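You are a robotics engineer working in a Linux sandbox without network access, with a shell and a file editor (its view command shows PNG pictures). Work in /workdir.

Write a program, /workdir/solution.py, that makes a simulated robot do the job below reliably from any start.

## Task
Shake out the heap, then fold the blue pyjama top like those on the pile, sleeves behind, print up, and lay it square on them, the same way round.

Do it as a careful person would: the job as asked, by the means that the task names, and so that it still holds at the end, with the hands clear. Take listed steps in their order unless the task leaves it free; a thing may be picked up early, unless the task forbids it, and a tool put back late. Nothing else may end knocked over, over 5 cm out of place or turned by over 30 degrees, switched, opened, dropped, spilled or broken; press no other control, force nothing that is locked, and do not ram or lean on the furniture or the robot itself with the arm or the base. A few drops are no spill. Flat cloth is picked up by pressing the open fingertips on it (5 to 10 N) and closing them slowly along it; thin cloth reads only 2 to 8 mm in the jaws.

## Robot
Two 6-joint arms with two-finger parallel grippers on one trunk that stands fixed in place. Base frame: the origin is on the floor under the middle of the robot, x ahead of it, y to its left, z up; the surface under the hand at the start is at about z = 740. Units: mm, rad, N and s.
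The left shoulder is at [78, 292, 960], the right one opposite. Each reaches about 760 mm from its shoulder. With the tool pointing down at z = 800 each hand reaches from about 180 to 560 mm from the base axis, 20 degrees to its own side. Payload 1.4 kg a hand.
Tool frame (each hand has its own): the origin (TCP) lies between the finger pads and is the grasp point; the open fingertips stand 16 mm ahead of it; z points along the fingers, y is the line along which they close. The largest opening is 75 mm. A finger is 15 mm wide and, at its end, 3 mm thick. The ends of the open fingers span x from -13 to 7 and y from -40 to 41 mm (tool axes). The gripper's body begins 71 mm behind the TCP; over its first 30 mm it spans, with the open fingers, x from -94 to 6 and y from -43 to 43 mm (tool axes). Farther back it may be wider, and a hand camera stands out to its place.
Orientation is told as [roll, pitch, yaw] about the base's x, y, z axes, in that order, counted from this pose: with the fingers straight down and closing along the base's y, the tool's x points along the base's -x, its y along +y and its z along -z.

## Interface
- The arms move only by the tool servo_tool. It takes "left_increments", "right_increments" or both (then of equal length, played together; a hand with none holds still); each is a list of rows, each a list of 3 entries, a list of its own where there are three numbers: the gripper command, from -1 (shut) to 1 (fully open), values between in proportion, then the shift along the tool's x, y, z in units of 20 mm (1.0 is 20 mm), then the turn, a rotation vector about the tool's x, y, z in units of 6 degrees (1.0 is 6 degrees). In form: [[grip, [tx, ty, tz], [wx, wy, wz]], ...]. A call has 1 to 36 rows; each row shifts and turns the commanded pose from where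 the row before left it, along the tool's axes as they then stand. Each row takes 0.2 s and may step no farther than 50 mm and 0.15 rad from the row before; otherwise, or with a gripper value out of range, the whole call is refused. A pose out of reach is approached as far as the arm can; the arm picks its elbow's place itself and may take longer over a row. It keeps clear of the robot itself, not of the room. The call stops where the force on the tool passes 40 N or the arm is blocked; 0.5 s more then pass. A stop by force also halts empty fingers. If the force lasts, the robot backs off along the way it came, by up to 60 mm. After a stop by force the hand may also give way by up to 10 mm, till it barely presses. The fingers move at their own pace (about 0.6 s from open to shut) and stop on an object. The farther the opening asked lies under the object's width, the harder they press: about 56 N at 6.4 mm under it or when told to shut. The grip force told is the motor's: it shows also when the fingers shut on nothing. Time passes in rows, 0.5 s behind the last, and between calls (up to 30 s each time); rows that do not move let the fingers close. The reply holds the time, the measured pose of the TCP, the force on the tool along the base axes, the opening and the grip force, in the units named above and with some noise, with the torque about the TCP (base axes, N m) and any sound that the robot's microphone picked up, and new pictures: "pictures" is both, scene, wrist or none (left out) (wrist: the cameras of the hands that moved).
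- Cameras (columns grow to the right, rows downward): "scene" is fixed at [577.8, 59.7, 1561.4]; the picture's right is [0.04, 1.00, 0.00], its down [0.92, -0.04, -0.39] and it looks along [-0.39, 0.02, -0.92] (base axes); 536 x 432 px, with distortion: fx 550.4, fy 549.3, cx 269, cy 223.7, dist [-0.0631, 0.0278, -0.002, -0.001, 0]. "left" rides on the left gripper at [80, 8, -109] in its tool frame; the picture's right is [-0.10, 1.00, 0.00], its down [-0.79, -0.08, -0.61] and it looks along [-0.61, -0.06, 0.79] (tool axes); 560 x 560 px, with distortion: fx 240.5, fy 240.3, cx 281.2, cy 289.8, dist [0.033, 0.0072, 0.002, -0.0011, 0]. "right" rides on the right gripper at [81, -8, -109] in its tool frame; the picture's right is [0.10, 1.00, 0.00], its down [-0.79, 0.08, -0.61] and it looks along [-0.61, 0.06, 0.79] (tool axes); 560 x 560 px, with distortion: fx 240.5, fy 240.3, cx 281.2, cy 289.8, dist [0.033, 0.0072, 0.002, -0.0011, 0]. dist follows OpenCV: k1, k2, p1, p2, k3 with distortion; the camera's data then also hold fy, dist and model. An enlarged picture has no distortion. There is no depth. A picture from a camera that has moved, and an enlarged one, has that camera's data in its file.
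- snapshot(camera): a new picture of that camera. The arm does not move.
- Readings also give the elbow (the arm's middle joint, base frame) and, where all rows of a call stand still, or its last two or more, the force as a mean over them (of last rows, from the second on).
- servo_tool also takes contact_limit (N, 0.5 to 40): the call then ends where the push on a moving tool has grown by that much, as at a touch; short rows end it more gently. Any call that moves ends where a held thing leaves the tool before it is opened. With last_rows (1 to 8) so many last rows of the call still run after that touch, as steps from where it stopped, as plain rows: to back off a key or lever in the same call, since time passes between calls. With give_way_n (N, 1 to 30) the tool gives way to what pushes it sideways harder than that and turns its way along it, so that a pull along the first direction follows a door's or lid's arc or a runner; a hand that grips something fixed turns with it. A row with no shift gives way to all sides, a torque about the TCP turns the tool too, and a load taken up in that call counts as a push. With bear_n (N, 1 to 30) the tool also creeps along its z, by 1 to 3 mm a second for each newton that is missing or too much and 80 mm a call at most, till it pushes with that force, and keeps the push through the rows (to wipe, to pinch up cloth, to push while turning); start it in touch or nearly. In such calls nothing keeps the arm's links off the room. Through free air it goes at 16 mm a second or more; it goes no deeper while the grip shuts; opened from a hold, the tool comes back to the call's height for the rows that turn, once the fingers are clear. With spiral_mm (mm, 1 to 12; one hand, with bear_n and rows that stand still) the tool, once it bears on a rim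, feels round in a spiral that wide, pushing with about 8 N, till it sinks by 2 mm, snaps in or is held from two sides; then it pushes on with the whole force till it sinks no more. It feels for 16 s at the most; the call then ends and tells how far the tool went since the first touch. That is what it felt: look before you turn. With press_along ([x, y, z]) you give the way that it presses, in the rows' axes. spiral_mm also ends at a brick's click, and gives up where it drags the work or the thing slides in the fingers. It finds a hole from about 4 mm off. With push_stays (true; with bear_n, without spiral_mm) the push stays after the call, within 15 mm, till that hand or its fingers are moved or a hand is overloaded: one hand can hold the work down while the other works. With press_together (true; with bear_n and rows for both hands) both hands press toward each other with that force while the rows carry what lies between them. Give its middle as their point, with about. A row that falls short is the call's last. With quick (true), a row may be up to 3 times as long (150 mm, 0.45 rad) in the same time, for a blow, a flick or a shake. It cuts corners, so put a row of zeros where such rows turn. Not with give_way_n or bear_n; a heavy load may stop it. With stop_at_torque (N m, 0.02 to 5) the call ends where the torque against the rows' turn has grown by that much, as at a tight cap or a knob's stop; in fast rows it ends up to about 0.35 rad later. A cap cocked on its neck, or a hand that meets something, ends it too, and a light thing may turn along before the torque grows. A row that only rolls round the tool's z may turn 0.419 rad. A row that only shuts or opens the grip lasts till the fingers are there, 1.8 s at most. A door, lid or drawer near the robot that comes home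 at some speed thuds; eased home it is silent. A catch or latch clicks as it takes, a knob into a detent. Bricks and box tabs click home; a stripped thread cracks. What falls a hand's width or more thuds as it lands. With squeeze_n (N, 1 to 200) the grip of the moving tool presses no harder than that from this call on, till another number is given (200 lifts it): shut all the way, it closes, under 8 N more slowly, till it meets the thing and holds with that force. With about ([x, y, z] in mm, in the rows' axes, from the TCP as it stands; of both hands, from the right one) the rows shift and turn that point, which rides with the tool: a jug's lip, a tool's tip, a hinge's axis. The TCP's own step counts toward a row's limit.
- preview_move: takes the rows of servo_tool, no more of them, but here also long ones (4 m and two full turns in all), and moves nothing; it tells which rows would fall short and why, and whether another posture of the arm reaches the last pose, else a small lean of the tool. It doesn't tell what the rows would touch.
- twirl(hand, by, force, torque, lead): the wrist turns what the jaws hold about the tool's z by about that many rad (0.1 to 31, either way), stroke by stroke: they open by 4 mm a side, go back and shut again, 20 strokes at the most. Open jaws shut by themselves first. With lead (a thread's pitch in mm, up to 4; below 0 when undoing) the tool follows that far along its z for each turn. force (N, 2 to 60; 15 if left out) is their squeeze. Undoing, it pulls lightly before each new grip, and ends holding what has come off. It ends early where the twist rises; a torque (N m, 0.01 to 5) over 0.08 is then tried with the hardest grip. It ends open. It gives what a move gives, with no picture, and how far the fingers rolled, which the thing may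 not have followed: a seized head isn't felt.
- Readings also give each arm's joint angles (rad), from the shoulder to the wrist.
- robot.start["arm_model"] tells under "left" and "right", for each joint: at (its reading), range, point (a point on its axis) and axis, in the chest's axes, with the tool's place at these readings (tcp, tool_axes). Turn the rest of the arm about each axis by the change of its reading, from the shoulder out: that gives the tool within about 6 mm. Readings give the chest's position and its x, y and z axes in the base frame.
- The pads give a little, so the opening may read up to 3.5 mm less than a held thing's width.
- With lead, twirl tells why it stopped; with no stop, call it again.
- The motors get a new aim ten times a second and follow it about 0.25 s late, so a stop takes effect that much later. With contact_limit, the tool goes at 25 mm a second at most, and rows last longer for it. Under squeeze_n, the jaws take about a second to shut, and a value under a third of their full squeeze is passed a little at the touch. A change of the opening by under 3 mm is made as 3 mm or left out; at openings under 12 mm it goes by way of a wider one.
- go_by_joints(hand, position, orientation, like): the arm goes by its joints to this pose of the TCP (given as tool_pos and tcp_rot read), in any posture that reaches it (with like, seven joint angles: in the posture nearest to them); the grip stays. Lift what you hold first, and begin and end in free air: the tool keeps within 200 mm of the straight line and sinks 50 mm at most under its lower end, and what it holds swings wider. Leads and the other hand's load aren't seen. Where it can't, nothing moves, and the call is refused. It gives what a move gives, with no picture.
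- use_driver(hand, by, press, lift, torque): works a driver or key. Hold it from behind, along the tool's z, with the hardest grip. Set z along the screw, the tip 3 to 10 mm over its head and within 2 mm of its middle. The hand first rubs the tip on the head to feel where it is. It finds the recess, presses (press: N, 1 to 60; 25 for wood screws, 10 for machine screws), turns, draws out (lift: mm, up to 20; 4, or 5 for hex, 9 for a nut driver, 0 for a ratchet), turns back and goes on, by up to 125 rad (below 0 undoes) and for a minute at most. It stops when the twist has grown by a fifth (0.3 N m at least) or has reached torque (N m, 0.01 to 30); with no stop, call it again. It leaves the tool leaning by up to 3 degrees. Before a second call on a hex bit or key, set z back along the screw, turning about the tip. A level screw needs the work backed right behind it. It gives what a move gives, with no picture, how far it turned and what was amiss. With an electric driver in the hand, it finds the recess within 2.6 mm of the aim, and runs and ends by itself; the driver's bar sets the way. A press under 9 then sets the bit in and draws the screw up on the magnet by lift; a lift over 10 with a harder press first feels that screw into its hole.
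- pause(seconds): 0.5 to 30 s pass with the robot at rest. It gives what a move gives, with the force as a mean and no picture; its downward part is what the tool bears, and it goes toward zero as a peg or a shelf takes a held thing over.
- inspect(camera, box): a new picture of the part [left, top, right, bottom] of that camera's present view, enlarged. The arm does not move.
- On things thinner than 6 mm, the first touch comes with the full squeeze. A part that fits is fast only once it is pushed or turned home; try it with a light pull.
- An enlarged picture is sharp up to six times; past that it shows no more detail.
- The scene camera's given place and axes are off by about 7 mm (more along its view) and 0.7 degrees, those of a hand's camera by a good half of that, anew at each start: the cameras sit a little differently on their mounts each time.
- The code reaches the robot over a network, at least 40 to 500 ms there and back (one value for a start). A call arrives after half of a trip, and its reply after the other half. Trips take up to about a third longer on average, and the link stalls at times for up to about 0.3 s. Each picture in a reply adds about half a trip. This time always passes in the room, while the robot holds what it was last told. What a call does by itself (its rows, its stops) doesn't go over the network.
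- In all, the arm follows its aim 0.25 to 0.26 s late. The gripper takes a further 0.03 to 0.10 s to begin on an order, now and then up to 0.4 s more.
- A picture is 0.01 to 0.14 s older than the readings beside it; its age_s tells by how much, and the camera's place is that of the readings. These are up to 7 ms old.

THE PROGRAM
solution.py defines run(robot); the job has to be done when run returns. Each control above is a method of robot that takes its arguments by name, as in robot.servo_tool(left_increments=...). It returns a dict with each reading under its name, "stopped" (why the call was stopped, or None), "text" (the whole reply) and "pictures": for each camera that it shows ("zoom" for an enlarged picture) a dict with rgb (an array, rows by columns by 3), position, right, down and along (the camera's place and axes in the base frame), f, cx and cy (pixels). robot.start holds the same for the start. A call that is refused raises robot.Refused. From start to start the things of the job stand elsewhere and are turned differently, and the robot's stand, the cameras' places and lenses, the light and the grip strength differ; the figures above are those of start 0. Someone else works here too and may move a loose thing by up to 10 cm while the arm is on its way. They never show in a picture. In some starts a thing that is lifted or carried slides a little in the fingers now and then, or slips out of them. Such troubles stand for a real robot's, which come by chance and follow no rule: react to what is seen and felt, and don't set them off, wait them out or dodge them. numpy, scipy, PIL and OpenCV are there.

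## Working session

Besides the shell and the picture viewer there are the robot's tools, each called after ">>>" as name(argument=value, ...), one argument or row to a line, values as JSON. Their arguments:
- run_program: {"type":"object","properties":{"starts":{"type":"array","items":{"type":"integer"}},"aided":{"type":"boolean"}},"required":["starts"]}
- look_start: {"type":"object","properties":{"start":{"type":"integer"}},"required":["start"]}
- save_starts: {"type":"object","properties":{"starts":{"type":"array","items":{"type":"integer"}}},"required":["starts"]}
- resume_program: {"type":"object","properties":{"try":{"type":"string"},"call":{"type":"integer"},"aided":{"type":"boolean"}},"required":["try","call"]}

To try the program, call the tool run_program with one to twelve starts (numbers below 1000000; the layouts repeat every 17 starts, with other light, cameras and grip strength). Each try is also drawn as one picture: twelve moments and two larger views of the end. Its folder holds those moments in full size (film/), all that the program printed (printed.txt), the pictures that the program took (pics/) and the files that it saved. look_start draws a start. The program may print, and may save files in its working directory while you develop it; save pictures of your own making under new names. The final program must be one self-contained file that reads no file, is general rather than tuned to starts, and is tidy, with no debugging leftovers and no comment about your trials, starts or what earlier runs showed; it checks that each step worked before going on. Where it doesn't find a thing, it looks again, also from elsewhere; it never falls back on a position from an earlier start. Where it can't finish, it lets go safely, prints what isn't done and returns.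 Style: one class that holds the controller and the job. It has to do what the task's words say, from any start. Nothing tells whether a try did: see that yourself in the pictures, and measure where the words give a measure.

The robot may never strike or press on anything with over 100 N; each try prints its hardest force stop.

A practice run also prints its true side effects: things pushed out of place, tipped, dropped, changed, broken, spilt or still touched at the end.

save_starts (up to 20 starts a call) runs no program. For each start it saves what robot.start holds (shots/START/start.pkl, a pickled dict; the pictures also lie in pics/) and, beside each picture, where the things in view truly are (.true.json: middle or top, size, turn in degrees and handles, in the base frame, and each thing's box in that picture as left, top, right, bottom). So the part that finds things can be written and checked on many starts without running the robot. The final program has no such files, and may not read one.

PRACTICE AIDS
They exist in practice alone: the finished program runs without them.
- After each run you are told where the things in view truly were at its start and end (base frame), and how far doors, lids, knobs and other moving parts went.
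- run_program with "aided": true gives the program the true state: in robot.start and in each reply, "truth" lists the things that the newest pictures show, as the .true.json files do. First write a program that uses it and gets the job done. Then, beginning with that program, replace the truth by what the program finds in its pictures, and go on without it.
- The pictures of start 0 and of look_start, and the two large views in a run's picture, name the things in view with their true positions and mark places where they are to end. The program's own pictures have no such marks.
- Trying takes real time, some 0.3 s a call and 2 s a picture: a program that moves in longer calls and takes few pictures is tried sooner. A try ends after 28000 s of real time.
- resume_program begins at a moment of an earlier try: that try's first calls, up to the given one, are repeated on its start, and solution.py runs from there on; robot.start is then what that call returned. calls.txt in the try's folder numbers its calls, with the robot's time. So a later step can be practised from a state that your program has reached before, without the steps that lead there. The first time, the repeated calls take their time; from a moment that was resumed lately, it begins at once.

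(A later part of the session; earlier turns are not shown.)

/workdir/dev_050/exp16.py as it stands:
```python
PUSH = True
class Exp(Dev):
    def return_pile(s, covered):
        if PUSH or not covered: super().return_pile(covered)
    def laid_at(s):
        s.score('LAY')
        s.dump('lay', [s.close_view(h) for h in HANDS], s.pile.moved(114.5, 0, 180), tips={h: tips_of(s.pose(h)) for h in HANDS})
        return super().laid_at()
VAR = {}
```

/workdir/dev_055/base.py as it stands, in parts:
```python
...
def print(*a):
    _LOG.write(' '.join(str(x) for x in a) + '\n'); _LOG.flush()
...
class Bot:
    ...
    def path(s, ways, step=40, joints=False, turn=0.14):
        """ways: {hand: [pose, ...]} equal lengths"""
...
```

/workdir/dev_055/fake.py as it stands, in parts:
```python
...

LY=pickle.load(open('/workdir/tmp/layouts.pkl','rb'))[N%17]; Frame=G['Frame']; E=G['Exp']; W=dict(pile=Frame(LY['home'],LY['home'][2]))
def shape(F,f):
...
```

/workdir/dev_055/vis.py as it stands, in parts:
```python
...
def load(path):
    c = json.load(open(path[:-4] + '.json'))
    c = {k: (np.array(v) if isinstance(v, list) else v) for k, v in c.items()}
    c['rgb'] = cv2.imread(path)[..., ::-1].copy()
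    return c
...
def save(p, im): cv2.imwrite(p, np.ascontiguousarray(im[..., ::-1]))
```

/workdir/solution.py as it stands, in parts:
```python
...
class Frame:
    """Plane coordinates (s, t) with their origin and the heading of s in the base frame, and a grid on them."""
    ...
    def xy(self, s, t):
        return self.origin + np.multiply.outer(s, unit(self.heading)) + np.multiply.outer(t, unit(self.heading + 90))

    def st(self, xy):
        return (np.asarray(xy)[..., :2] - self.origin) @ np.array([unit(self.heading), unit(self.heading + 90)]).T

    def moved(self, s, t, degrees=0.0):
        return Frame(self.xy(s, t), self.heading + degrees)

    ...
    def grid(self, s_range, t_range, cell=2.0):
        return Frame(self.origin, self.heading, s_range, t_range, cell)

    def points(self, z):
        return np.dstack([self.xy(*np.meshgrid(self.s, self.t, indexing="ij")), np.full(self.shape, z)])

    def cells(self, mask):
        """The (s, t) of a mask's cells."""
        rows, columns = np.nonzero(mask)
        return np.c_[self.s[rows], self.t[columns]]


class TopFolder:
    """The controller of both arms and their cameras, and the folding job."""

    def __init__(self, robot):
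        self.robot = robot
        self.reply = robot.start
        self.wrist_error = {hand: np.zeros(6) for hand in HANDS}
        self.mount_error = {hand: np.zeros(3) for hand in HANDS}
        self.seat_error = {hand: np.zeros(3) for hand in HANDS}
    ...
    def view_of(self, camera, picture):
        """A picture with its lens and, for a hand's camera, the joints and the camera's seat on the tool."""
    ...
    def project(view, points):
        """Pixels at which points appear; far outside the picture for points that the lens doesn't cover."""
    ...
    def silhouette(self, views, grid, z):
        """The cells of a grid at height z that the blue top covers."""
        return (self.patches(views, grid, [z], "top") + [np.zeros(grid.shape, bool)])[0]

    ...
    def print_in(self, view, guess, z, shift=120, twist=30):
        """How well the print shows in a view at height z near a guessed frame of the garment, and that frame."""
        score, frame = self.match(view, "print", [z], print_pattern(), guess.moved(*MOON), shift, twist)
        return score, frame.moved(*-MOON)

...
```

View /workdir/runs/055_start302/film.png

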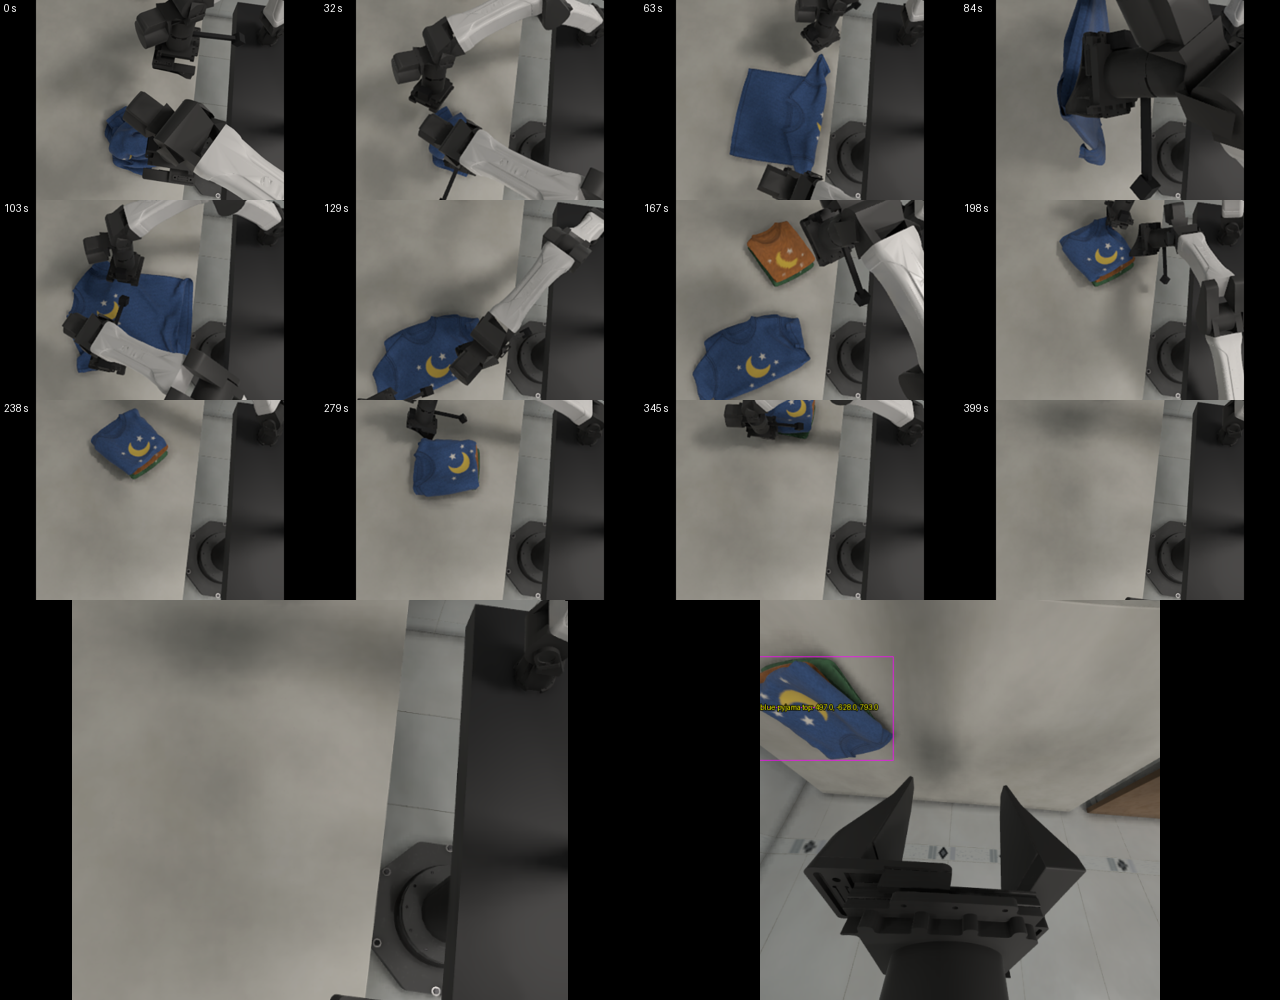

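```bash
cd /workdir && export OMP_NUM_THREADS=1 && cat runs/055_start302/pics/$(ls runs/055_start302/pics | tail -2 | head -1); echo; for s in 300 302 307; do ls runs/055_start$s/pics | grep png | tr '\n' ' '; echo; done; grep -n "" runs/055_start302/calls.txt | tail -5 | cut -c1-200; cat dev/st.py | head -60
```

```text
{"position": [293.2, -476.6, 1115.7], "right": [0.4918, 0.8699, -0.0373], "down": [0.5096, -0.2529, 0.8224], "along": [0.706, -0.4234, -0.5677], "f": 240.5, "cx": 281.2, "cy": 289.8, "fy": 240.3, "dist": [0.033, 0.0072, 0.002, -0.0011, 0], "model": "radial", "age_s": 0.088}
000_left.png 000_right.png 000_scene.png 001_left.png 001_right.png 002_left.png 002_right.png 004_left.png 004_right.png 005_right.png 007_left.png 007_right.png 026_left.png 026_right.png 027_left.png 027_right.png 042_left.png 042_right.png 043_left.png 043_right.png 057_left.png 057_right.png 059_right.png 069_right.png 078_right.png 080_left.png 081_left.png 081_right.png 083_left.png 083_right.png 096_left.png 096_right.png 100_left.png 100_right.png 106_right.png 109_right.png 121_right.png 135_right.png 158_right.png 178_right.png 196_right.png 216_right.png 226_right.png 
000_left.png 000_right.png 000_scene.png 001_left.png 001_right.png 002_left.png 002_right.png 004_left.png 004_right.png 005_right.png 007_left.png 007_right.png 026_left.png 026_right.png 027_left.png 027_right.png 042_left.png 042_right.png 044_left.png 044_right.png 058_left.png 058_right.png 060_right.png 070_right.png 072_left.png 074_left.png 074_right.png 075_left.png 075_right.png 083_left.png 083_right.png 089_right.png 092_right.png 104_right.png 116_right.png 129_right.png 143_right.png 159_right.png 178_right.png 198_right.png 210_right.png 220_right.png 
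000_left.png 000_right.png 000_scene.png 001_left.png 001_right.png 002_left.png 002_right.png 004_left.png 004_right.png 005_left.png 005_right.png 007_right.png 008_left.png 008_right.png 027_left.png 027_right.png 029_left.png 029_right.png 045_left.png 045_right.png 047_left.png 047_right.png 061_left.png 061_right.png 067_left.png 067_right.png 069_left.png 069_right.png 071_right.png 080_left.png 080_right.png 083_right.png 091_left.png 091_right.png 093_left.png 108_left.png 108_right.png 109_left.png 109_right.png 123_left.png 123_right.png 128_left.png 128_right.png 130_left.png 130_right.png 146_left.png 146_right.png 147_left.png 147_right.png 159_left.png 159_right.png 165_left.png 165_right.png 166_left.png 166_right.png 186_left.png 186_right.png 191_left.png 191_right.png 194_right.png 201_left.png 201_right.png 202_left.png 202_right.png 218_left.png 218_right.png 219_left.png 219_right.png 231_left.png 231_right.png 232_left.png 232_right.png 243_left.png 243_right.png 244_left.png 244_right.png 245_left.png 245_right.png 248_right.png 257_right.png 264_right.png 266_left.png 267_left.png 267_right.png 268_left.png 268_right.png 275_left.png 275_right.png 281_right.png 283_right.png 294_right.png 304_right.png 317_right.png 337_right.png 355_right.png 374_right.png 394_right.png 409_right.png 419_right.png 430_right.png 
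185:185 391.1 s servo_tool
186:186 393.8 s servo_tool
187:187 395.0 s servo_tool
188:188 396.1 s servo_tool
189:189 398.7 s servo_tool
exec(open('/workdir/dev/off.py').read())
# usage: st.py run 'starts|*' 'name[:i],...' [res] [cols]   (i = index among the dumps of that name)
run=sys.argv[1]; starts=sys.argv[2].split(',') if sys.argv[2]!='*' else sorted([d.split('start')[1] for d in glob.glob(f'runs/{run}_start*')],key=lambda k:int(k.split('_')[0])); names=sys.argv[3].split(','); res=float(sys.argv[4]) if len(sys.argv)>4 else 2
ims=[]
for k in starts:
    for n in names:
        n,_,i=n.partition(':'); fs=sorted(glob.glob(f'runs/{run}_start{k}/[0-9]*_{n}.pkl'))
        if i: fs=fs[int(i):][:1]
        if not fs: ims.append(np.zeros((10,10,3),np.uint8)); continue
        for f in fs:
            s,d=revive(f); F=Frame(*d['frame']); sr,tr,z,k_=((-70,300),(-185,185),785 if n=='pile' else 800,.711) if n in('end','pile','push') else ((200,720),(-260,260),744,1) if n=='flap' else ((-146,374),(-260,260),750,1) if n=='hem' else ((-50,470),(-260,260),744,1)
            g=Frame(F.origin,F.heading,sr,tr,res*k_); P=g.points(z); acc=0; W=0
            for v in d['views']:
                u,w=s.project(v,P); ok=cv2.remap(s.colours(v)['clear'].astype(np.uint8),u,w,cv2.INTER_NEAREST)*1e9/np.linalg.norm(P-v['position'],axis=-1)**3; ok=(ok/10)**16+1e-60*(u>0)
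                acc=acc+cv2.remap(v['rgb'],u,w,cv2.INTER_CUBIC)*ok[...,None]; W=W+ok
            im=((acc/np.maximum(W,1e-90)[...,None]).clip(0,2)**0.8*235).clip(0,255).astype(np.uint8)
            c=lambda a,b:(int((b-tr[0])/g.cell),int((a-sr[0])/g.cell))
            if n in('end','pile','push'): cv2.rectangle(im,c(0,-95),c(229,95),(255,60,60),1)
            for e,col in zip(d.get('ends',[]),((255,0,0),(0,255,0))): cv2.circle(im,c(*F.st(e)),4,col,1)
            ims.append(label(im[::-1,::-1],f'{k} {os.path.basename(f)[:-4]}'))
save('tmp/a.png',grid(ims,int(sys.argv[5]) if len(sys.argv)>5 else 6))
```

```bash
cd /workdir && export OMP_NUM_THREADS=1 && cat > tmp/fin.py <<'P'
import sys,glob,json,os,numpy as np,cv2
from PIL import Image
G={}; exec(open('/workdir/dev_055/solution.py').read(),G); T=G['TopFolder']; Frame=G['Frame']
import pickle
LY=pickle.load(open('/workdir/tmp/layouts.pkl','rb'))
run=sys.argv[1]; starts=sys.argv[2].split(',') if sys.argv[2]!='*' else sorted([d.split('start')[1] for d in glob.glob(f'runs/{run}_start*')],key=int)
idx=[int(i) for i in sys.argv[3].split(',')]; cols=int(sys.argv[4]); res=float(sys.argv[5]) if len(sys.argv)>5 else 0.8
def view(s,f):
    j=json.load(open(f[:-3]+'json')); j['rgb']=np.array(Image.open(f).convert('RGB'))
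    s.find_lines=lambda v:None
    v=s.view_of('cam'+f[-9:],j); v['raw']=j['rgb']; return v
ims=[]
for k in starts:
    s=T.__new__(T); s.white={}; s.covered=True
    fs=sorted(glob.glob(f'runs/{run}_start{k}/pics/*_right.png')); view(s,fs[0])
    both=[i for i,f in enumerate(fs) if os.path.exists(f.replace('right','left'))]; after=fs[both[-1]+1:]
    for i in idx:
        f=after[i]; v=view(s,f); g=Frame((300,-400),0,(-600,700),(-700,600),4.0)
        m=s.silhouette([v],g,805); c=g.xy(*g.cells(m).mean(0))
        sc,F=max((s.print_in(v,Frame(c,h).moved(-114,0),807,50,30) for h in range(0,360,60)),key=lambda r:r[0])
        g=F.grid((-60,290),(-150,150),1.0); m=s.silhouette([v],g,800); cells=g.cells(m)
        (cx,cy),(w,h),a=cv2.minAreaRect(cells.astype(np.float32)); a=(a+45)%90-45
        F=F.moved(cx,cy,a); q=F.st(g.xy(*cells.T)); 
        g=F.grid((-165,165),(-150,150),res); im=cv2.remap(v['raw'],*s.project(v,g.points(800)),cv2.INTER_CUBIC)
        im=((im/np.percentile(im,99)).clip(0,1)**0.8*255).astype(np.uint8)
        p=lambda a,b:(int((b+150)/res),int((a+165)/res)); cv2.rectangle(im,p(-114.5,-94.5),p(114.5,94.5),(255,60,60),1)
        im=np.ascontiguousarray(im[:,::-1]); t=f'{k} {os.path.basename(f)[:3]} {np.ptp(q[:,0]):.0f}x{np.ptp(q[:,1]):.0f} skew {a:.0f}'
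        cv2.putText(im,t,(4,14),0,0.5,(0,0,0),3); cv2.putText(im,t,(4,14),0,0.5,(255,255,0),1); ims.append(im); print(t,len(after))
while len(ims)%cols: ims.append(ims[0]*0)
Image.fromarray(np.vstack([np.hstack(ims[i:i+cols]) for i in range(0,len(ims),cols)])).save('tmp/a.png')
P
python3 tmp/fin.py 055 '*' -1 4 0.75
```

```text
300 226 216x187 skew 0 9
301 231 208x200 skew 0 9
302 220 201x211 skew -10 11
303 203 230x186 skew -3 9
304 199 252x204 skew -7 8
305 258 242x203 skew -1 15
306 186 231x196 skew -10 9
307 430 234x219 skew 3 12
308 223 221x195 skew -1 10
309 214 214x185 skew -8 10
310 227 201x183 skew -8 12
311 237 221x199 skew -2 12
```

View /workdir/tmp/a.png

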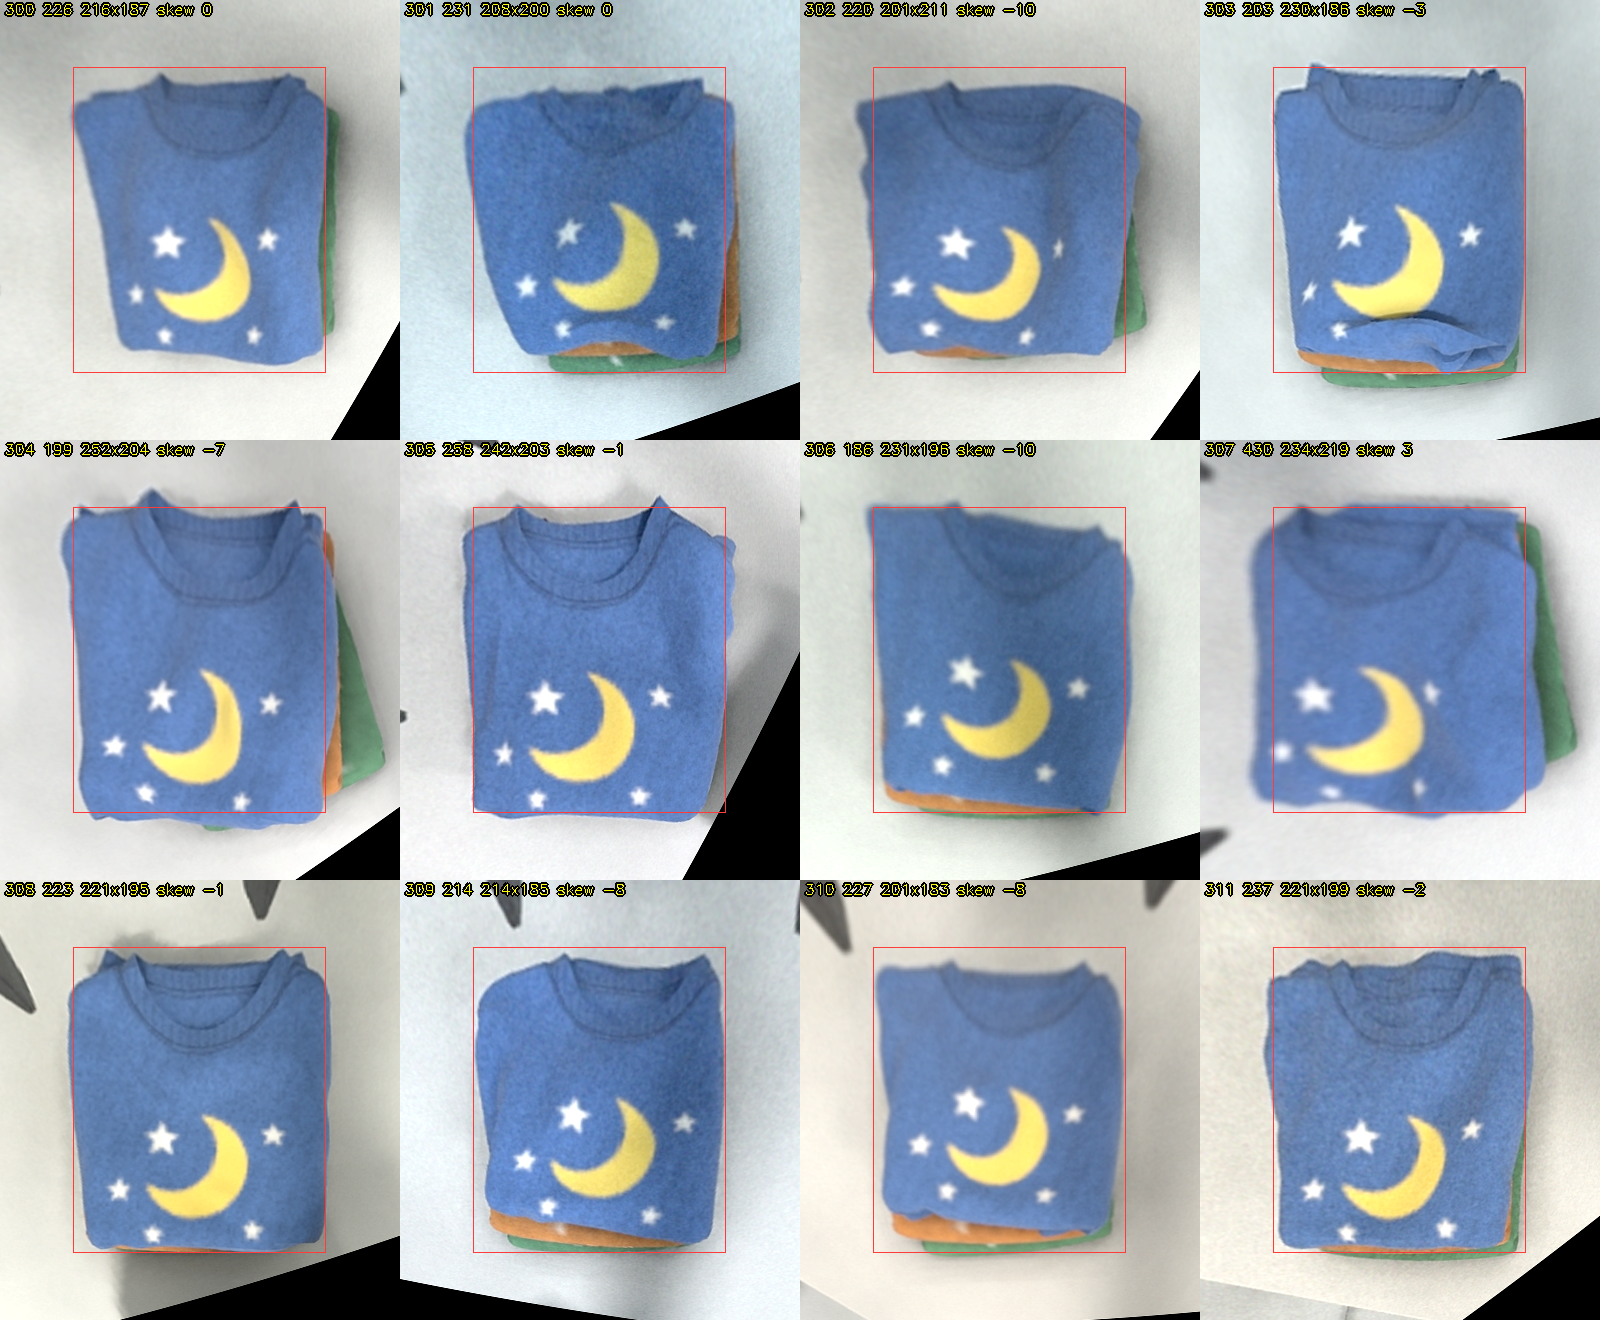

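```bash
cd /workdir && export OMP_NUM_THREADS=1 && python3 - <<'P'
s=open('tmp/fin.py').read()
s=s.replace("    for i in idx:\n        f=after[i];","    for i in idx:\n        if i>=len(after): ims.append(ims[0]*0); continue\n        f=after[i];")
open('tmp/fin.py','w').write(s)
P
python3 tmp/fin.py 055 301,302,303,304,307 0,2,3,4,5,6,7,8,9,10 10 1.5 >/dev/null
```

```text
(no output)
```

View /workdir/tmp/a.png

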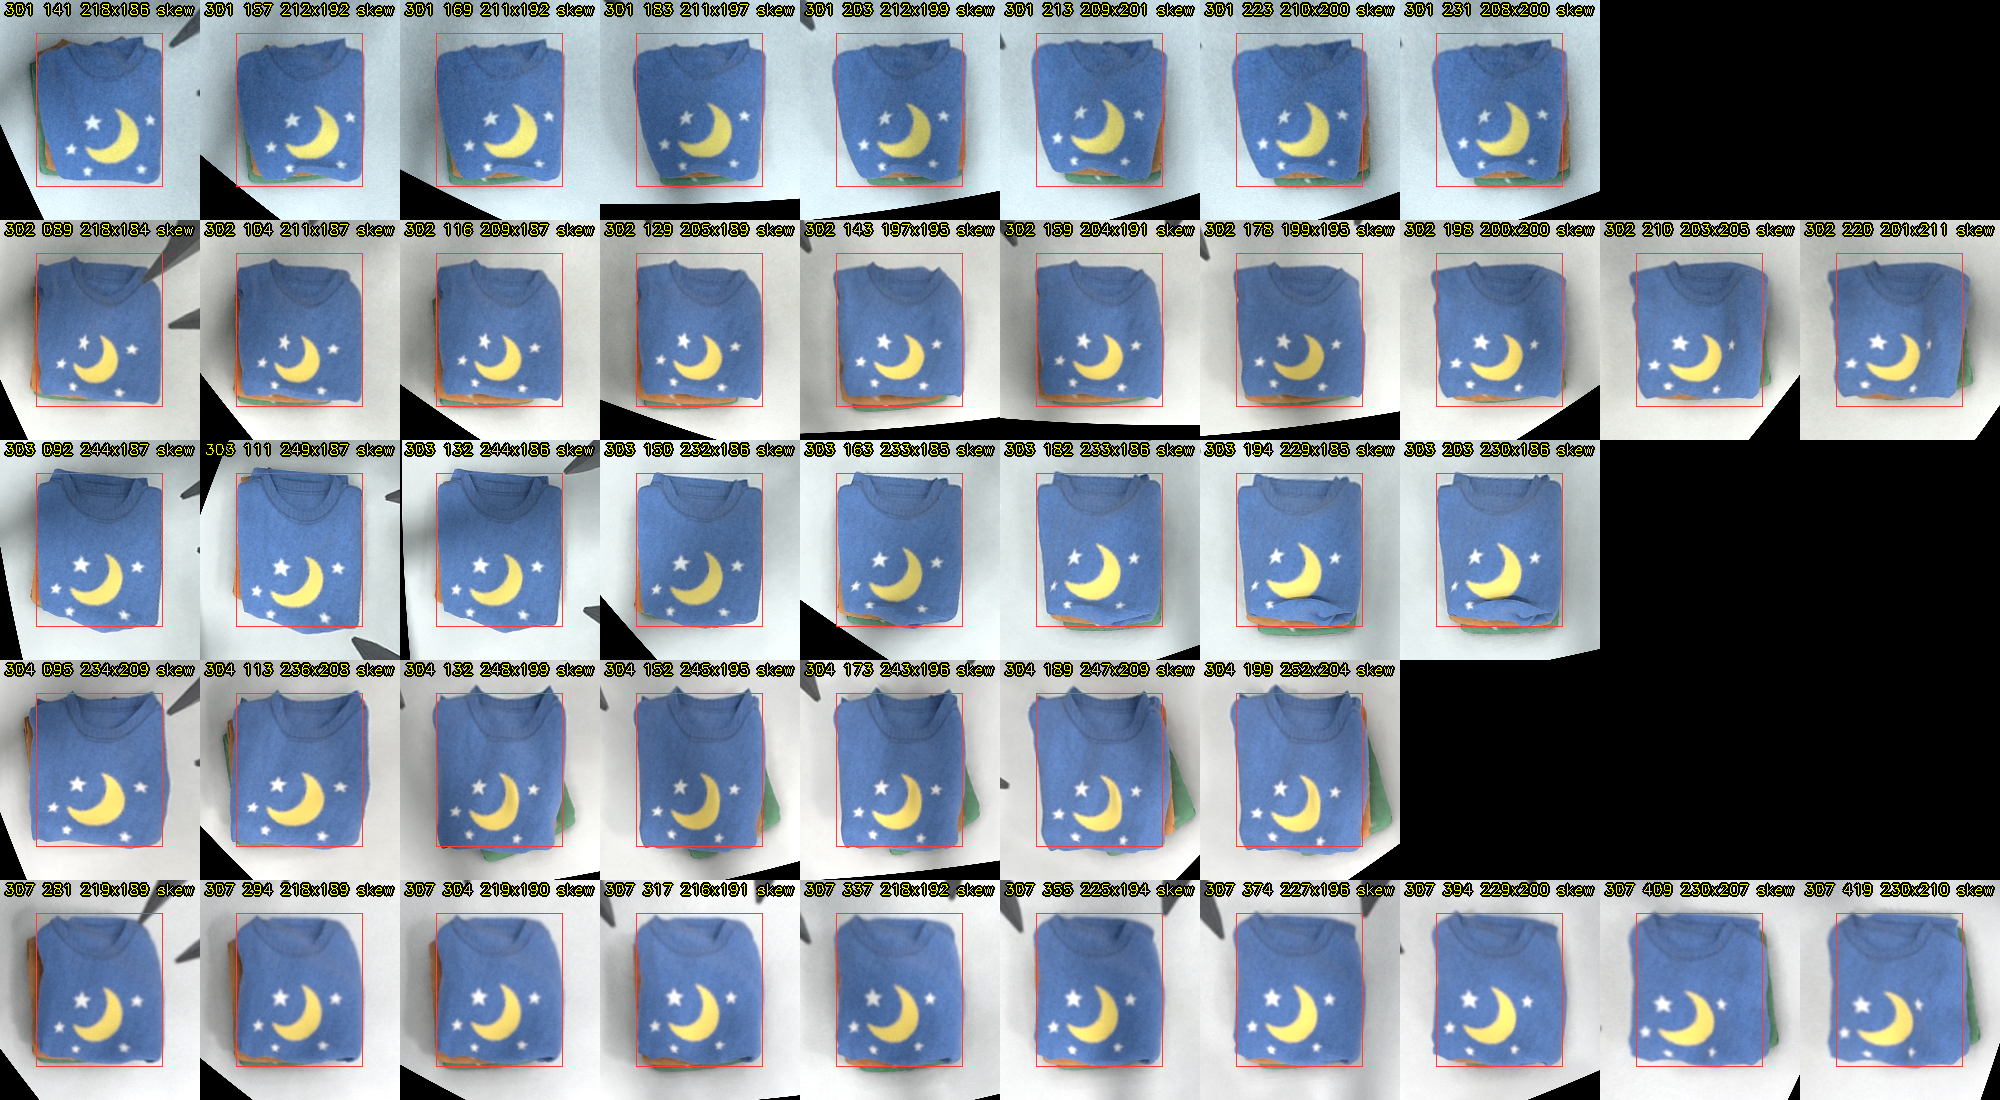

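```bash
cd /workdir; for r in $(ls runs | cut -d_ -f1 | sort -u | tail -26); do d=$(ls -d runs/${r}_* | head -1); n=$(ls -d runs/${r}_* | wc -l); echo "$r n=$n $(grep -hE '^PUSH_(Z|LEAN|TILT|LEG)' $d/solution.py | cut -d'#' -f1 | tr '\n' ';')"; done; cat dev/z_dev.py | head -90; cat dev/exp23.py; grep -n "push" runs/054_start256/log.txt | head -30
```

```text
030 n=12 PUSH_LEAN, PUSH_Z, PUSH_STEP, PUSH_GAIN, PUSH_GRIP = 6, 750.5, 16, 0.4, 0.77;
031 n=6 PUSH_LEAN, PUSH_Z, PUSH_STEP, PUSH_GAIN, PUSH_GRIP = 6, 750.5, 16, 0.4, 0.77;
032 n=12 PUSH_LEAN, PUSH_Z, PUSH_STEP, PUSH_GAIN, PUSH_GRIP = 6, 750.5, 16, 0.4, 0.77;
033 n=6 PUSH_LEAN, PUSH_Z, PUSH_STEP, PUSH_GAIN, PUSH_GRIP = 6, 750.5, 16, 0.4, 0.77;
034 n=1 PUSH_LEAN, PUSH_Z, PUSH_STEP, PUSH_GAIN, PUSH_GRIP = 6, 750.5, 16, 0.4, 0.77;
035 n=1 PUSH_LEAN, PUSH_Z, PUSH_STEP, PUSH_GAIN, PUSH_GRIP = 6, 750.5, 16, 0.4, 0.77;
036 n=1 PUSH_LEAN, PUSH_Z, PUSH_STEP, PUSH_GAIN, PUSH_GRIP = 6, 750.5, 16, 0.4, 0.77;
037 n=1 PUSH_LEAN, PUSH_Z, PUSH_STEP, PUSH_GAIN, PUSH_GRIP = 6, 750.5, 16, 0.4, 0.77;
038 n=1 PUSH_LEAN, PUSH_Z, PUSH_STEP, PUSH_GAIN, PUSH_GRIP = 6, 750.5, 16, 0.4, 0.77;
039 n=1 PUSH_LEAN, PUSH_Z, PUSH_STEP, PUSH_GAIN, PUSH_GRIP = 6, 750.5, 16, 0.4, 0.77;
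040 n=12 PUSH_LEAN, PUSH_Z, PUSH_STEP, PUSH_GAIN, PUSH_GRIP = 6, 750.5, 16, 0.4, 0.77;
041 n=12 PUSH_LEAN, PUSH_Z, PUSH_LEG, PUSH_GAIN, PUSH_GRIP, PUSH_LEAD = 6, 747, 17, 0.8, 0.77, 0.5;
042 n=12 PUSH_LEAN, PUSH_Z, PUSH_LEG, PUSH_GAIN, PUSH_GRIP, PUSH_LEAD, PUSH_SHORT = 6, 748.5, 17, 0.75, 0.68, 0.6, 10;
043 n=12 PUSH_LEAN, PUSH_Z, PUSH_LEG, PUSH_GAIN, PUSH_GRIP, PUSH_LEAD, PUSH_SHORT = 6, 748.5, 17, 0.65, 0.68, 0.6, 10;
044 n=1 PUSH_LEAN, PUSH_Z, PUSH_LEG, PUSH_GAIN, PUSH_GRIP, PUSH_LEAD, PUSH_SHORT = 6, 748.5, 17, 0.65, 0.68, 0.6, 10;
045 n=1 PUSH_LEAN, PUSH_Z, PUSH_LEG, PUSH_GAIN, PUSH_GRIP, PUSH_LEAD, PUSH_SHORT = 6, 748.5, 17, 0.65, 0.68, 0.6, 10;
046 n=1 PUSH_LEAN, PUSH_Z, PUSH_LEG, PUSH_GAIN, PUSH_GRIP, PUSH_LEAD, PUSH_SHORT = 6, 748.5, 17, 0.65, 0.68, 0.6, 10;
047 n=12 PUSH_LEAN, PUSH_Z, PUSH_LEG, PUSH_GAIN, PUSH_GRIP, PUSH_LEAD, PUSH_SHORT = 6, 748.5, 17, 0.65, 0.68, 0.6, 10;
048 n=12 PUSH_LEAN, PUSH_Z, PUSH_LEG, PUSH_GAIN, PUSH_GRIP, PUSH_LEAD, PUSH_SHORT = 6, 748.5, 17, 0.65, 0.68, 0.6, 10;
049 n=10 PUSH_LEAN, PUSH_Z, PUSH_LEG, PUSH_GAIN, PUSH_GRIP, PUSH_LEAD, PUSH_SHORT = 6, 748.5, 17, 0.65, 0.68, 0.6, 10;
050 n=12 PUSH_LEAN, PUSH_Z, PUSH_LEG, PUSH_GAIN, PUSH_GRIP, PUSH_LEAD, PUSH_SHORT = 6, 748.5, 17, 0.65, 0.68, 0.6, 10;
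051 n=12 PUSH_LEAN, PUSH_Z, PUSH_LEG, PUSH_GAIN, PUSH_GRIP, PUSH_LEAD, PUSH_SHORT = 6, 748.5, 17, 0.65, 0.68, 0.6, 10;
052 n=12 PUSH_LEAN, PUSH_Z, PUSH_LEG, PUSH_GAIN, PUSH_GRIP, PUSH_LEAD, PUSH_SHORT = 6, 749.0, 17, 0.6, 0.68, 0.6, 10;
053 n=12 PUSH_LEAN, PUSH_Z, PUSH_LEG, PUSH_GAIN, PUSH_GRIP, PUSH_LEAD, PUSH_SHORT = 6, 749.0, 17, 0.6, 0.68, 0.6, 10;
054 n=12 PUSH_LEAN, PUSH_Z, PUSH_LEG, PUSH_GAIN, PUSH_GRIP, PUSH_LEAD, PUSH_SHORT = 6, 749.0, 17, 0.6, 0.68, 0.6, 10;
055 n=12 PUSH_Z, PUSH_RISE = 749.0, 13  ;PUSH_LEAN = 6  ;PUSH_LEG, PUSH_GAIN, PUSH_LEAD = 17, 0.6, 0.6  ;

import os, time, pickle
np.set_printoptions(precision=1, suppress=True, linewidth=200, legacy='1.25')
KNOWN = ['t', 'chest position', 'chest axes', 'stops so far'] + [h + '_' + k for h in HANDS for k in ('tool_pos', 'tcp_rot', 'ft_force', 'moment', 'finger_gap', 'gripper_force', 'joint angles', 'elbow', 'mean force')]
class Dev(TopFolder):
    def __init__(s, robot):
        s.logf = open('log.txt', 'w'); s.t0 = time.time(); s.nd = 0; s.seen = {}; s.track = []
        s.N = int(os.getcwd().split('start')[-1].split('_')[0])
        super().__init__(robot)
    def log(s, *a):
        s.logf.write(' '.join(str(x) for x in a) + '\n'); s.logf.flush()
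    note = log
    def play(s, paths, **kw):
        ok = super().play(paths, **kw); L = s.reply
        for t in L.get('truth', []): s.seen[next((k for k in ('blue', 'orange', 'green') if k in t['name']), 'x')] = t
        if len(next(iter(paths.values()))) <= 36:
            s.log('t %.1f real %d' % (L['t'], time.time() - s.t0), [l for l in L['text'].split('\n') if l.split(':')[0] not in KNOWN and 'joints allow' not in l] or '',
              *['| %s %s e%s F%s g%s' % (h[0], np.round(p[-1][0]).astype(int), np.round(s.pose(h)[0] - p[-1][0]).astype(int), np.round(L[h+'_ft_force']).astype(int), L[h+'_finger_gap']) for h, p in paths.items()])
        return ok
    def dump(s, name, views, F, /, **extra):
        s.nd += 1; views = [dict({k: x for k, x in v.items() if k != 'masks'}, rgb=v['rgb'].astype(np.float16)) for v in views]
        state = {k: (('F', v.origin, v.heading) if isinstance(v, Frame) else v) for k, v in s.__dict__.items() if k not in ('robot', 'logf', 'reply', 'views', 'down') and not callable(v)}
        pickle.dump(dict(state=state, views=views, truth=dict(s.seen), frame=(F.origin, F.heading), **extra), open('%02d_%s.pkl' % (s.nd, name), 'wb'))
    def true(s, key='orange'):
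        t = s.seen.get(key); return t and Frame(t['centre'], t['yaw'] + 90)
    def shake_out(s, *a, **k):
        r = super().shake_out(*a, **k); s.dump('flap', r.views, s.shake_at); return r
    def see_top(s, guess, at, z):
        O, F = super().see_top(guess, at, z); s.dump('flat' if at > 150 else 'hem', O.views, F or guess); t = s.seen.get('blue')
        if t and F: s.log('TRUE neck', F.st(np.array(t['neck'])).round(), 'own', F.st(np.array(t['own_corners'])).round().astype(int).tolist(), 'top', t['top_z'])
        return O, F
    def cuffs(s, O, *a):
        r = super().cuffs(O, *a); s.dump('cuffs', O.views, Frame(r.mean(0), 0).moved(-210, 0), ends=r); s.log('cuffs', r.round().tolist()); return r
    def look_down(s, *a, **k):
        s.down = super().look_down(*a, **k); return s.down
    def see_pile(s, near, hand='right'):
        covered = s.covered
        try: Q = super().see_pile(near, hand)
        except Unfinished: s.dump('pile', [s.down] if hasattr(s, 'down') else [], near.moved(114.5, 0, 180)); raise
        T, G = s.true(), s.true('green'); s.dump('push' if covered else 'pile', [s.down], (T or Q).moved(114.5, 0, 180))
        if T and G: s.log('PILE', hand, 'true', T.origin, T.heading, 'seen', T.st(Q.origin), round(wrap(Q.heading - T.heading)), 'green', T.st(G.origin), G.heading - T.heading)
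        if covered: s.score('score')
        if T and G: s.track.append((getattr(s, 'last_push', None), np.r_[T.origin, T.heading], np.r_[G.origin, G.heading], np.r_[Q.origin, Q.heading])); s.last_push = None; pickle.dump(s.track, open('track.pkl', 'wb'))
        return Q
    def score(s, tag):
        t, Q = s.seen.get('blue'), s.true()
        if t and Q: s.log(tag, 'corners', Q.st(np.array(t['corners'])).round().astype(int).tolist(), 'neck', Q.st(np.array(t['neck'])).round(), 'top', t['top_z'], 'own', Q.st(np.array(t['own_corners'])).round().astype(int).tolist())
    def inspect_result(s):
        r = super().inspect_result(); s.dump('end', [s.down], s.pile.moved(114.5, 0, 180)); s.score('SCORE'); return r
    def plan_folding(s):
        super().plan_folding(); s.log('LAYOUT', *[(F.origin.round(), round(F.heading)) for F in (s.home, s.shake_at.moved(500, 0), s.spread_at.moved(500, 0), s.halve_at.moved(114, 0), s.pile_at)], [int(t[1]) for t in s.table])
def run(robot):
    s = Exp(robot); V = VAR.get(s.N, {}); s.log(s.N, V); globals().update(V)
    s.run()
class Exp(Dev):
    def work(s):
        s.survey(); s.plan_layout(); s.fetch_pile()
    def eased(s, hand, pose):
        return pose if getattr(s, 'drawing', 0) else super().eased(hand, pose)
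    def draw_pile(s, *a):
        s.drawing = 1; super().draw_pile(*a); s.drawing = 0
    def move(s, ways, **o):
        if o.get('step') == DRAW_STEP and SPLIT:
            for p in ways['right'] if isinstance(ways['right'], list) else [ways['right']]:
                ok = super().move({'right': p}, step=DRAW_STEP, pictures='wrist'); T, G = s.true(), s.true('green')
                s.log('DRAG', T.origin, T.heading, 'green', T.st(G.origin), G.heading - T.heading, 'tips', T.st(tips_of(s.pose('right'))), 'z', s.seen['orange']['centre'][2], np.round(s.pose('right')[1][:, 1], 2).tolist())
            return ok
        return super().move(ways, **o)
SPLIT = True
DEEP = dict(DRAW_DEPTH=70, SPLIT=False)
VAR = {k: DEEP for k in (144, 163, 180, 161, 178)}
127:push to right [ 445.3 -344. ] -90
143:push to right [ 417.3 -251.5] -83
161:push to left [ 375.2 -371.9] -88
183:push to right [ 333.2 -525.4] -86
192:push to right [ 326.8 -537.5] -87
216:push to right [ 204.6 -582.7] -65
240:push to right [  52.1 -640.4] -65
264:push to right [  93.5 -611.9] -84
280:push to right [  -8.8 -691.5] -48
304:push to right [ -86.7 -765.6] -26
328:push to right [ -81.7 -788.8] -31
337:push to right [ -86.4 -802.9] -37
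351:push to right [ -87.2 -830.9] -19
367:push to right [ -91. -831.] -21
```

```bash
cd /workdir && cat dev/exp16.py; for i in 17 18 19 20 21 22; do echo "--- $i"; head -c 1500 dev/exp$i.py; done; cat tmp/shear.py; for s in 303 304 305; do echo; echo $s; grep -n -i "stop" runs/055_start$s/calls.txt | head; done; sed -n 85,130p runs/055_start304/calls.txt | tr '\n' ';'
```

```text
LEEWAYS = (1.0, 1.0, 1.3)
PUSH = True
class Exp(Dev):
    def return_pile(s):
        if PUSH or not s.covered: super().return_pile()
    def laid_at(s):
        s.score('LAY')
        s.dump('lay', [s.close_view(h) for h in HANDS], s.pile.moved(114.5, 0, 180), tips={h: tips_of(s.pose(h)) for h in HANDS})
        return super().laid_at()
VAR = {}
--- 17
class Exp(Dev):
    def work(s):
        s.survey(); s.pile_at = Frame((440, -370), -10); s.fetch_pile(); rng = np.random.default_rng(s.N)
        kinds = [(k, l, st, lg) for k, l in (('A', 6), ('A', 20), ('B', 2), ('B', 20), ('C', 2), ('C', 20)) for st, lg in ((4, 1), (10, 1), (16, 5), (25, 1))]
        for k in range(10):
            kind, lean, step, legs = kinds[(s.N * 10 + k * 7) % len(kinds)]
            T, G = s.true(), s.true('green'); az = azimuth('right', G.origin)
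            want = az + (90 if az < -12 else -90)
            side = int(np.argmin([abs(wrap(G.heading + 90 * i - want)) for i in range(4)])); n = G.heading + 90 * side
            first = G.origin - (PILE_HALF[side % 2] + 2) * unit(n)
            slant = np.clip(wrap(azimuth('right', first + 70 * unit(n)) + (90 if az < -12 else -90) - n) + np.sign(az + 12) * np.clip((380 - np.linalg.norm(G.origin - ARM_BASE['right'][:2])) / 5, -12, 12), -14, 14)
            s.opening['right'] = 75.0 if kind == 'C' else 0.0
            spin = 90 * np.sign(wrap(az - n)) if kind == 'A' else 180
            R = attitude(n, lean + (15 if kind == 'A' else 0), spin)
            P = [first - 30 * unit(n)] + [first + d * unit(n + slant) for d in np.linspace(0, 140, 6)]
            W = [on_tips(at_height(p, 749), R) for p in P]
            if max(s.strains({'right': w})[0].max() for w in W) > 7: s.log('skip', kind, lean); continue
            s.travel({'right': raised(W[0], 90)}); s.move({'right': raised(W[0], 6)}, step=25, settle--- 18
import glob, re, json
SRC = '032'
class Exp(Dev):
    def work(s):
        d = pickle.load(open(sorted(glob.glob(f'/workdir/runs/{SRC}_start{s.N}/*_hem.pkl'))[-1], 'rb'))
        for k, v in d['state'].items():
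            if k not in ('t0', 'nd', 'N'): setattr(s, k, Frame(v[1], v[2]) if isinstance(v, tuple) and len(v) == 3 and isinstance(v[0], str) else v)
        views = [dict(v, rgb=v['rgb'].astype(np.float32)) for v in d['views']]
        off = [float(x) for x in re.findall(r'left offset \[\s*(\S+)\s+(\S+)\s*\]', open(f'/workdir/runs/{SRC}_start{s.N}/log.txt').read())[-1]]
        s.pile_offsets = lambda: {"left": at_height(np.clip(off[1], -20, 20) * OFFSET_GAIN * unit(s.pile.heading + 90), 0), "right": np.zeros(3)}
        s.look = lambda *a, **k: views
        V = json.load(open('/workdir/tmp/variant.json')); s.log('VARIANT', V); globals().update(V)
        s.fold_onto_pile(1.0); s.inspect_result()
    def carry(s, ways, **o):
        n = len(ways['left']) if isinstance(ways['left'], list) else 1
        if n > 5 and FILM:
            for a, b in ((0, 3), (3, 5), (5, n)): super().carry({h: w[a:b] for h, w in ways.items()}, **dict(o, settle=0, pictures='both'))
        else: super().carry(ways, **dict(o, pictures='both' if FILM else 'none'))
VAR = {}
--- 19
TAIL = [(33, 132, 40), (-9, 80, 40), (-51, 36, 45), (-79, 14, 45)]
LAYS = dict(
    cur=(PILE_LAY, 25, 0),
    slow=(PILE_LAY, 14, 0),
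    v45=([(-45, 305, 30), (25, 240, 35), (95, 180, 45), (80, 172, 45), (33, 125, 40)] + TAIL[1:], 25, 0),
    long=([(-67, 311, 30), (0, 250, 35), (60, 205, 40), (120, 165, 45), (178, 140, 50), (140, 165, 45), (98, 188, 45), (77, 184, 45)] + TAIL, 25, 0),
    mid=([(-55, 305, 30), (5, 245, 35), (50, 200, 40), (100, 172, 45), (145, 163, 45), (100, 188, 45), (77, 184, 45)] + TAIL, 25, 0),
    taut=(PILE_LAY, 25, 14))
class Exp(Dev):
    def return_pile(s, covered):
        if not covered: super().return_pile(covered)
    def lay_on_pile(s, across, width, offsets, turned, path):
        names = list(LAYS); k = STARTS.index(s.N); names = (names[k % 6:] + names[:k % 6])[::1 if k < 6 else -1]
        for i, name in enumerate(names):
            if i: s.carry(s.ways_through(s.abreast(across, [(-40, 130, 40), (0, 240, 35), (0, 345, 30)], width, PILE_Z), heading=across.heading, twist=25), step=40); turned = 0
            path, step, more = LAYS[name]
            super().lay_on_pile(across, width + more, offsets, turned, path, step)
            s.play({h: [s.aim(h) + (0.0,)] for h in HANDS}, pictures='both'); s.score('LAY ' + name)
            pickle.dump(dict(name=name, pics=s.reply['pictures'], truth=dict(s.seen), views=[s.close_view(h) for h in HANDS]), open('lay%d.pkl' % i, 'wb'))
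STARTS = [34, 36, 37, 38, 39, 40, 41, 42, 44, 45, 46, 49]
VAR = {}
--- 20
class Exp(Dev):
    def work(s):
        s.survey(); s.plan_layout(); s.fetch_pile(); s.return_pile()
VAR = {}
--- 21
import glob, json
SRC = '043'
class Exp(Dev):
    def work(s):
        d = pickle.load(open(glob.glob(f'/workdir/runs/{SRC}_start{s.N}/*_lay.pkl')[0], 'rb'))
        for k, v in d['state'].items():
            if k not in ('t0', 'nd', 'N'): setattr(s, k, Frame(v[1], v[2]) if isinstance(v, tuple) and len(v) == 3 and isinstance(v[0], str) else v)
        ends = {h: tips_of(s.aim(h))[:2] for h in HANDS}
        for h in HANDS: s.sent[h] = s.read_pose(h); s.adrift.add(h)
        s.sent['right'] = raised(s.sent['right'], 10)
        for h in HANDS: s.regain(h)
        line = bearing(tips_of(s.aim('left')) - tips_of(s.aim('right'))) - 90
        ref = bearing(s.aim('right')[1][:, 1]) - line
        P = s.pile; turned = wrap(P.heading + 90 - line)
        for i, V in enumerate(json.load(open('/workdir/tmp/variant.json'))):
            s.log('VARIANT', V); path = V.get('path', PILE_LAY)
            def station(t, h, tilt, ds=0, lz=0, lt=0, dw=0):
                w = (V.get('dw', 0) + dw) / 2; ds += V.get('shear', LAY_SHEAR) * (h - 14)
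                return {k: at_height(P.xy(*(P.st(ends[k]) + (ds - side * w, t + 79 + side * lt / 2))), PILE_Z + h + side * (lz + V.get('lz', 0) * (h > 30)) / 2) for k, side in zip(HANDS, (1, -1))}, tilt
            if i: s.carry(s.ways_through([station(-40, 130, 40), station(0, 240, 35), station(0, 345, 30)], heading=P.heading + 90, twist=25), step=40); turned = 0
            st = [station(*p) for p in path]
            G = {k: (None, attitude(P.heading--- 22
LAYS = dict(l35=(35, 0), l10=(10, 0), m20=(-20, -8), y15=(10, 15))
class Exp(Dev):
    def return_pile(s, covered):
        if not covered: super().return_pile(covered)
    def carry(s, ways, **o):
        if o.get('settle') == LAY_REST: o['pictures'] = 'wrist'
        super().carry(ways, **o)
    def lay_on_pile(s, across, width, offsets, turned, grasps):
        names = list(LAYS); k = STARTS.index(s.N); names = (names[k % 3:3] + names[:k % 3])[::1 if k < 6 else -1] + names[3:]
        s.log('pinch pitch', [round(np.degrees(np.arcsin(-grasps[h][1][2, 0]))) for h in HANDS])
        for i, name in enumerate(names):
            if i: s.carry(s.ways_through(s.abreast(across, [(-40, 130, 40), (0, 240, 35), (0, 345, 30)], width, PILE_Z), turned, across.heading, LINE_TWIST, grasps, LINE_LEANS), step=40)
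            lean, yaw = LAYS[name]
            super().lay_on_pile(across, width, offsets, turned, dict(grasps, left=(None, turn(2, yaw) @ grasps['left'][1])), dict(left=lean, right=0))
            s.play({h: [s.aim(h) + (0.0,)] for h in HANDS}, pictures='both'); s.score('LAY ' + name); s.log('pitch', [round(np.degrees(np.arcsin(-s.aim(h)[1][2, 0]))) for h in HANDS])
            s.dump('lay', [s.close_view(h) for h in HANDS], s.pile.moved(114.5, 0, 180), tips={h: tips_of(s.pose(h)) for h in HANDS}, name=name, scene=s.reply['pictures']['scene'])
STARTS = [68, 69, 70, 71, 72, 73, 74, 76, 77, 78, 79, 80]
VAR = {}
import re,glob,numpy as np
num=lambda t:[float(x) for x in re.findall(r'-?\d+\.?\d*',t)]
rows=[]
for d in sorted(glob.glob('runs/05[0-4]_start*')):
    L=open(d+'/log.txt').read().split('\n'); n=int(d.split('start')[1].split('_')[0]); last=None; cur=None
    for l in L:
        if l.startswith('push to'): cur=dict(hand=l.split()[2],pts=[],stop=False)
        elif cur is not None and l.startswith('t '):
            m=re.search(r'\| %s \[(.*?)\] e\[(.*?)\] F\[(.*?)\] g0.0'%cur['hand'][0],l)
            if 'stopped' in l: cur['stop']=True
            if m and num(m[1])[2]<800: cur['pts'].append(num(m[1])+num(m[2]))
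        elif l.startswith('PILE'):
            g=np.array(num(l.split('green')[1]))
            if cur and cur['pts']:
                P=np.array(cur['pts']); b=np.array([60,300 if cur['hand']=='left' else -300]); r=np.linalg.norm(P[:,:2]-b,axis=1); z=P[:,2]+P[:,5]
                dg=np.linalg.norm((g-last)[:2]); grow=np.linalg.norm(g[:2])-np.linalg.norm(last[:2])
                if cur['hand']=='left' or grow>12 or cur['stop']: print(d[5:],n%17,cur['hand'],'r %d %d'%(r[0],r[-1]),'z',z.round().astype(int).tolist(),'shear',last[:2],g[:2],'STOP'*cur['stop'])
                rows.append(1)
            cur=None; last=g
print(len(rows))

303

304

305
85 261.5 s servo_tool;86 266.0 s servo_tool;87 269.6 s servo_tool;88 271.4 s servo_tool;89 272.6 s servo_tool;90 273.8 s servo_tool;91 275.2 s servo_tool;92 276.7 s servo_tool;93 277.9 s servo_tool;94 279.4 s servo_tool;95 280.6 s servo_tool;96 281.8 s servo_tool;97 283.1 s servo_tool;98 284.3 s servo_tool;99 285.5 s servo_tool;100 287.3 s servo_tool;101 291.5 s servo_tool;102 293.7 s servo_tool;103 297.8 s servo_tool;104 299.6 s servo_tool;105 300.8 s servo_tool;106 302.0 s servo_tool;107 303.2 s servo_tool;108 304.5 s servo_tool;109 305.7 s servo_tool;110 306.9 s servo_tool;111 308.2 s servo_tool;112 309.4 s servo_tool;113 310.6 s servo_tool;114 311.8 s servo_tool;115 313.0 s servo_tool;116 314.2 s servo_tool;117 315.5 s servo_tool;118 316.8 s servo_tool;119 318.0 s servo_tool;120 320.0 s servo_tool;121 322.6 s servo_tool;122 326.4 s servo_tool;123 328.3 s servo_tool;124 329.5 s servo_tool;125 330.8 s servo_tool;126 332.0 s servo_tool;127 333.2 s servo_tool;128 334.5 s servo_tool;129 335.7 s servo_tool;130 336.9 s servo_tool;
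```

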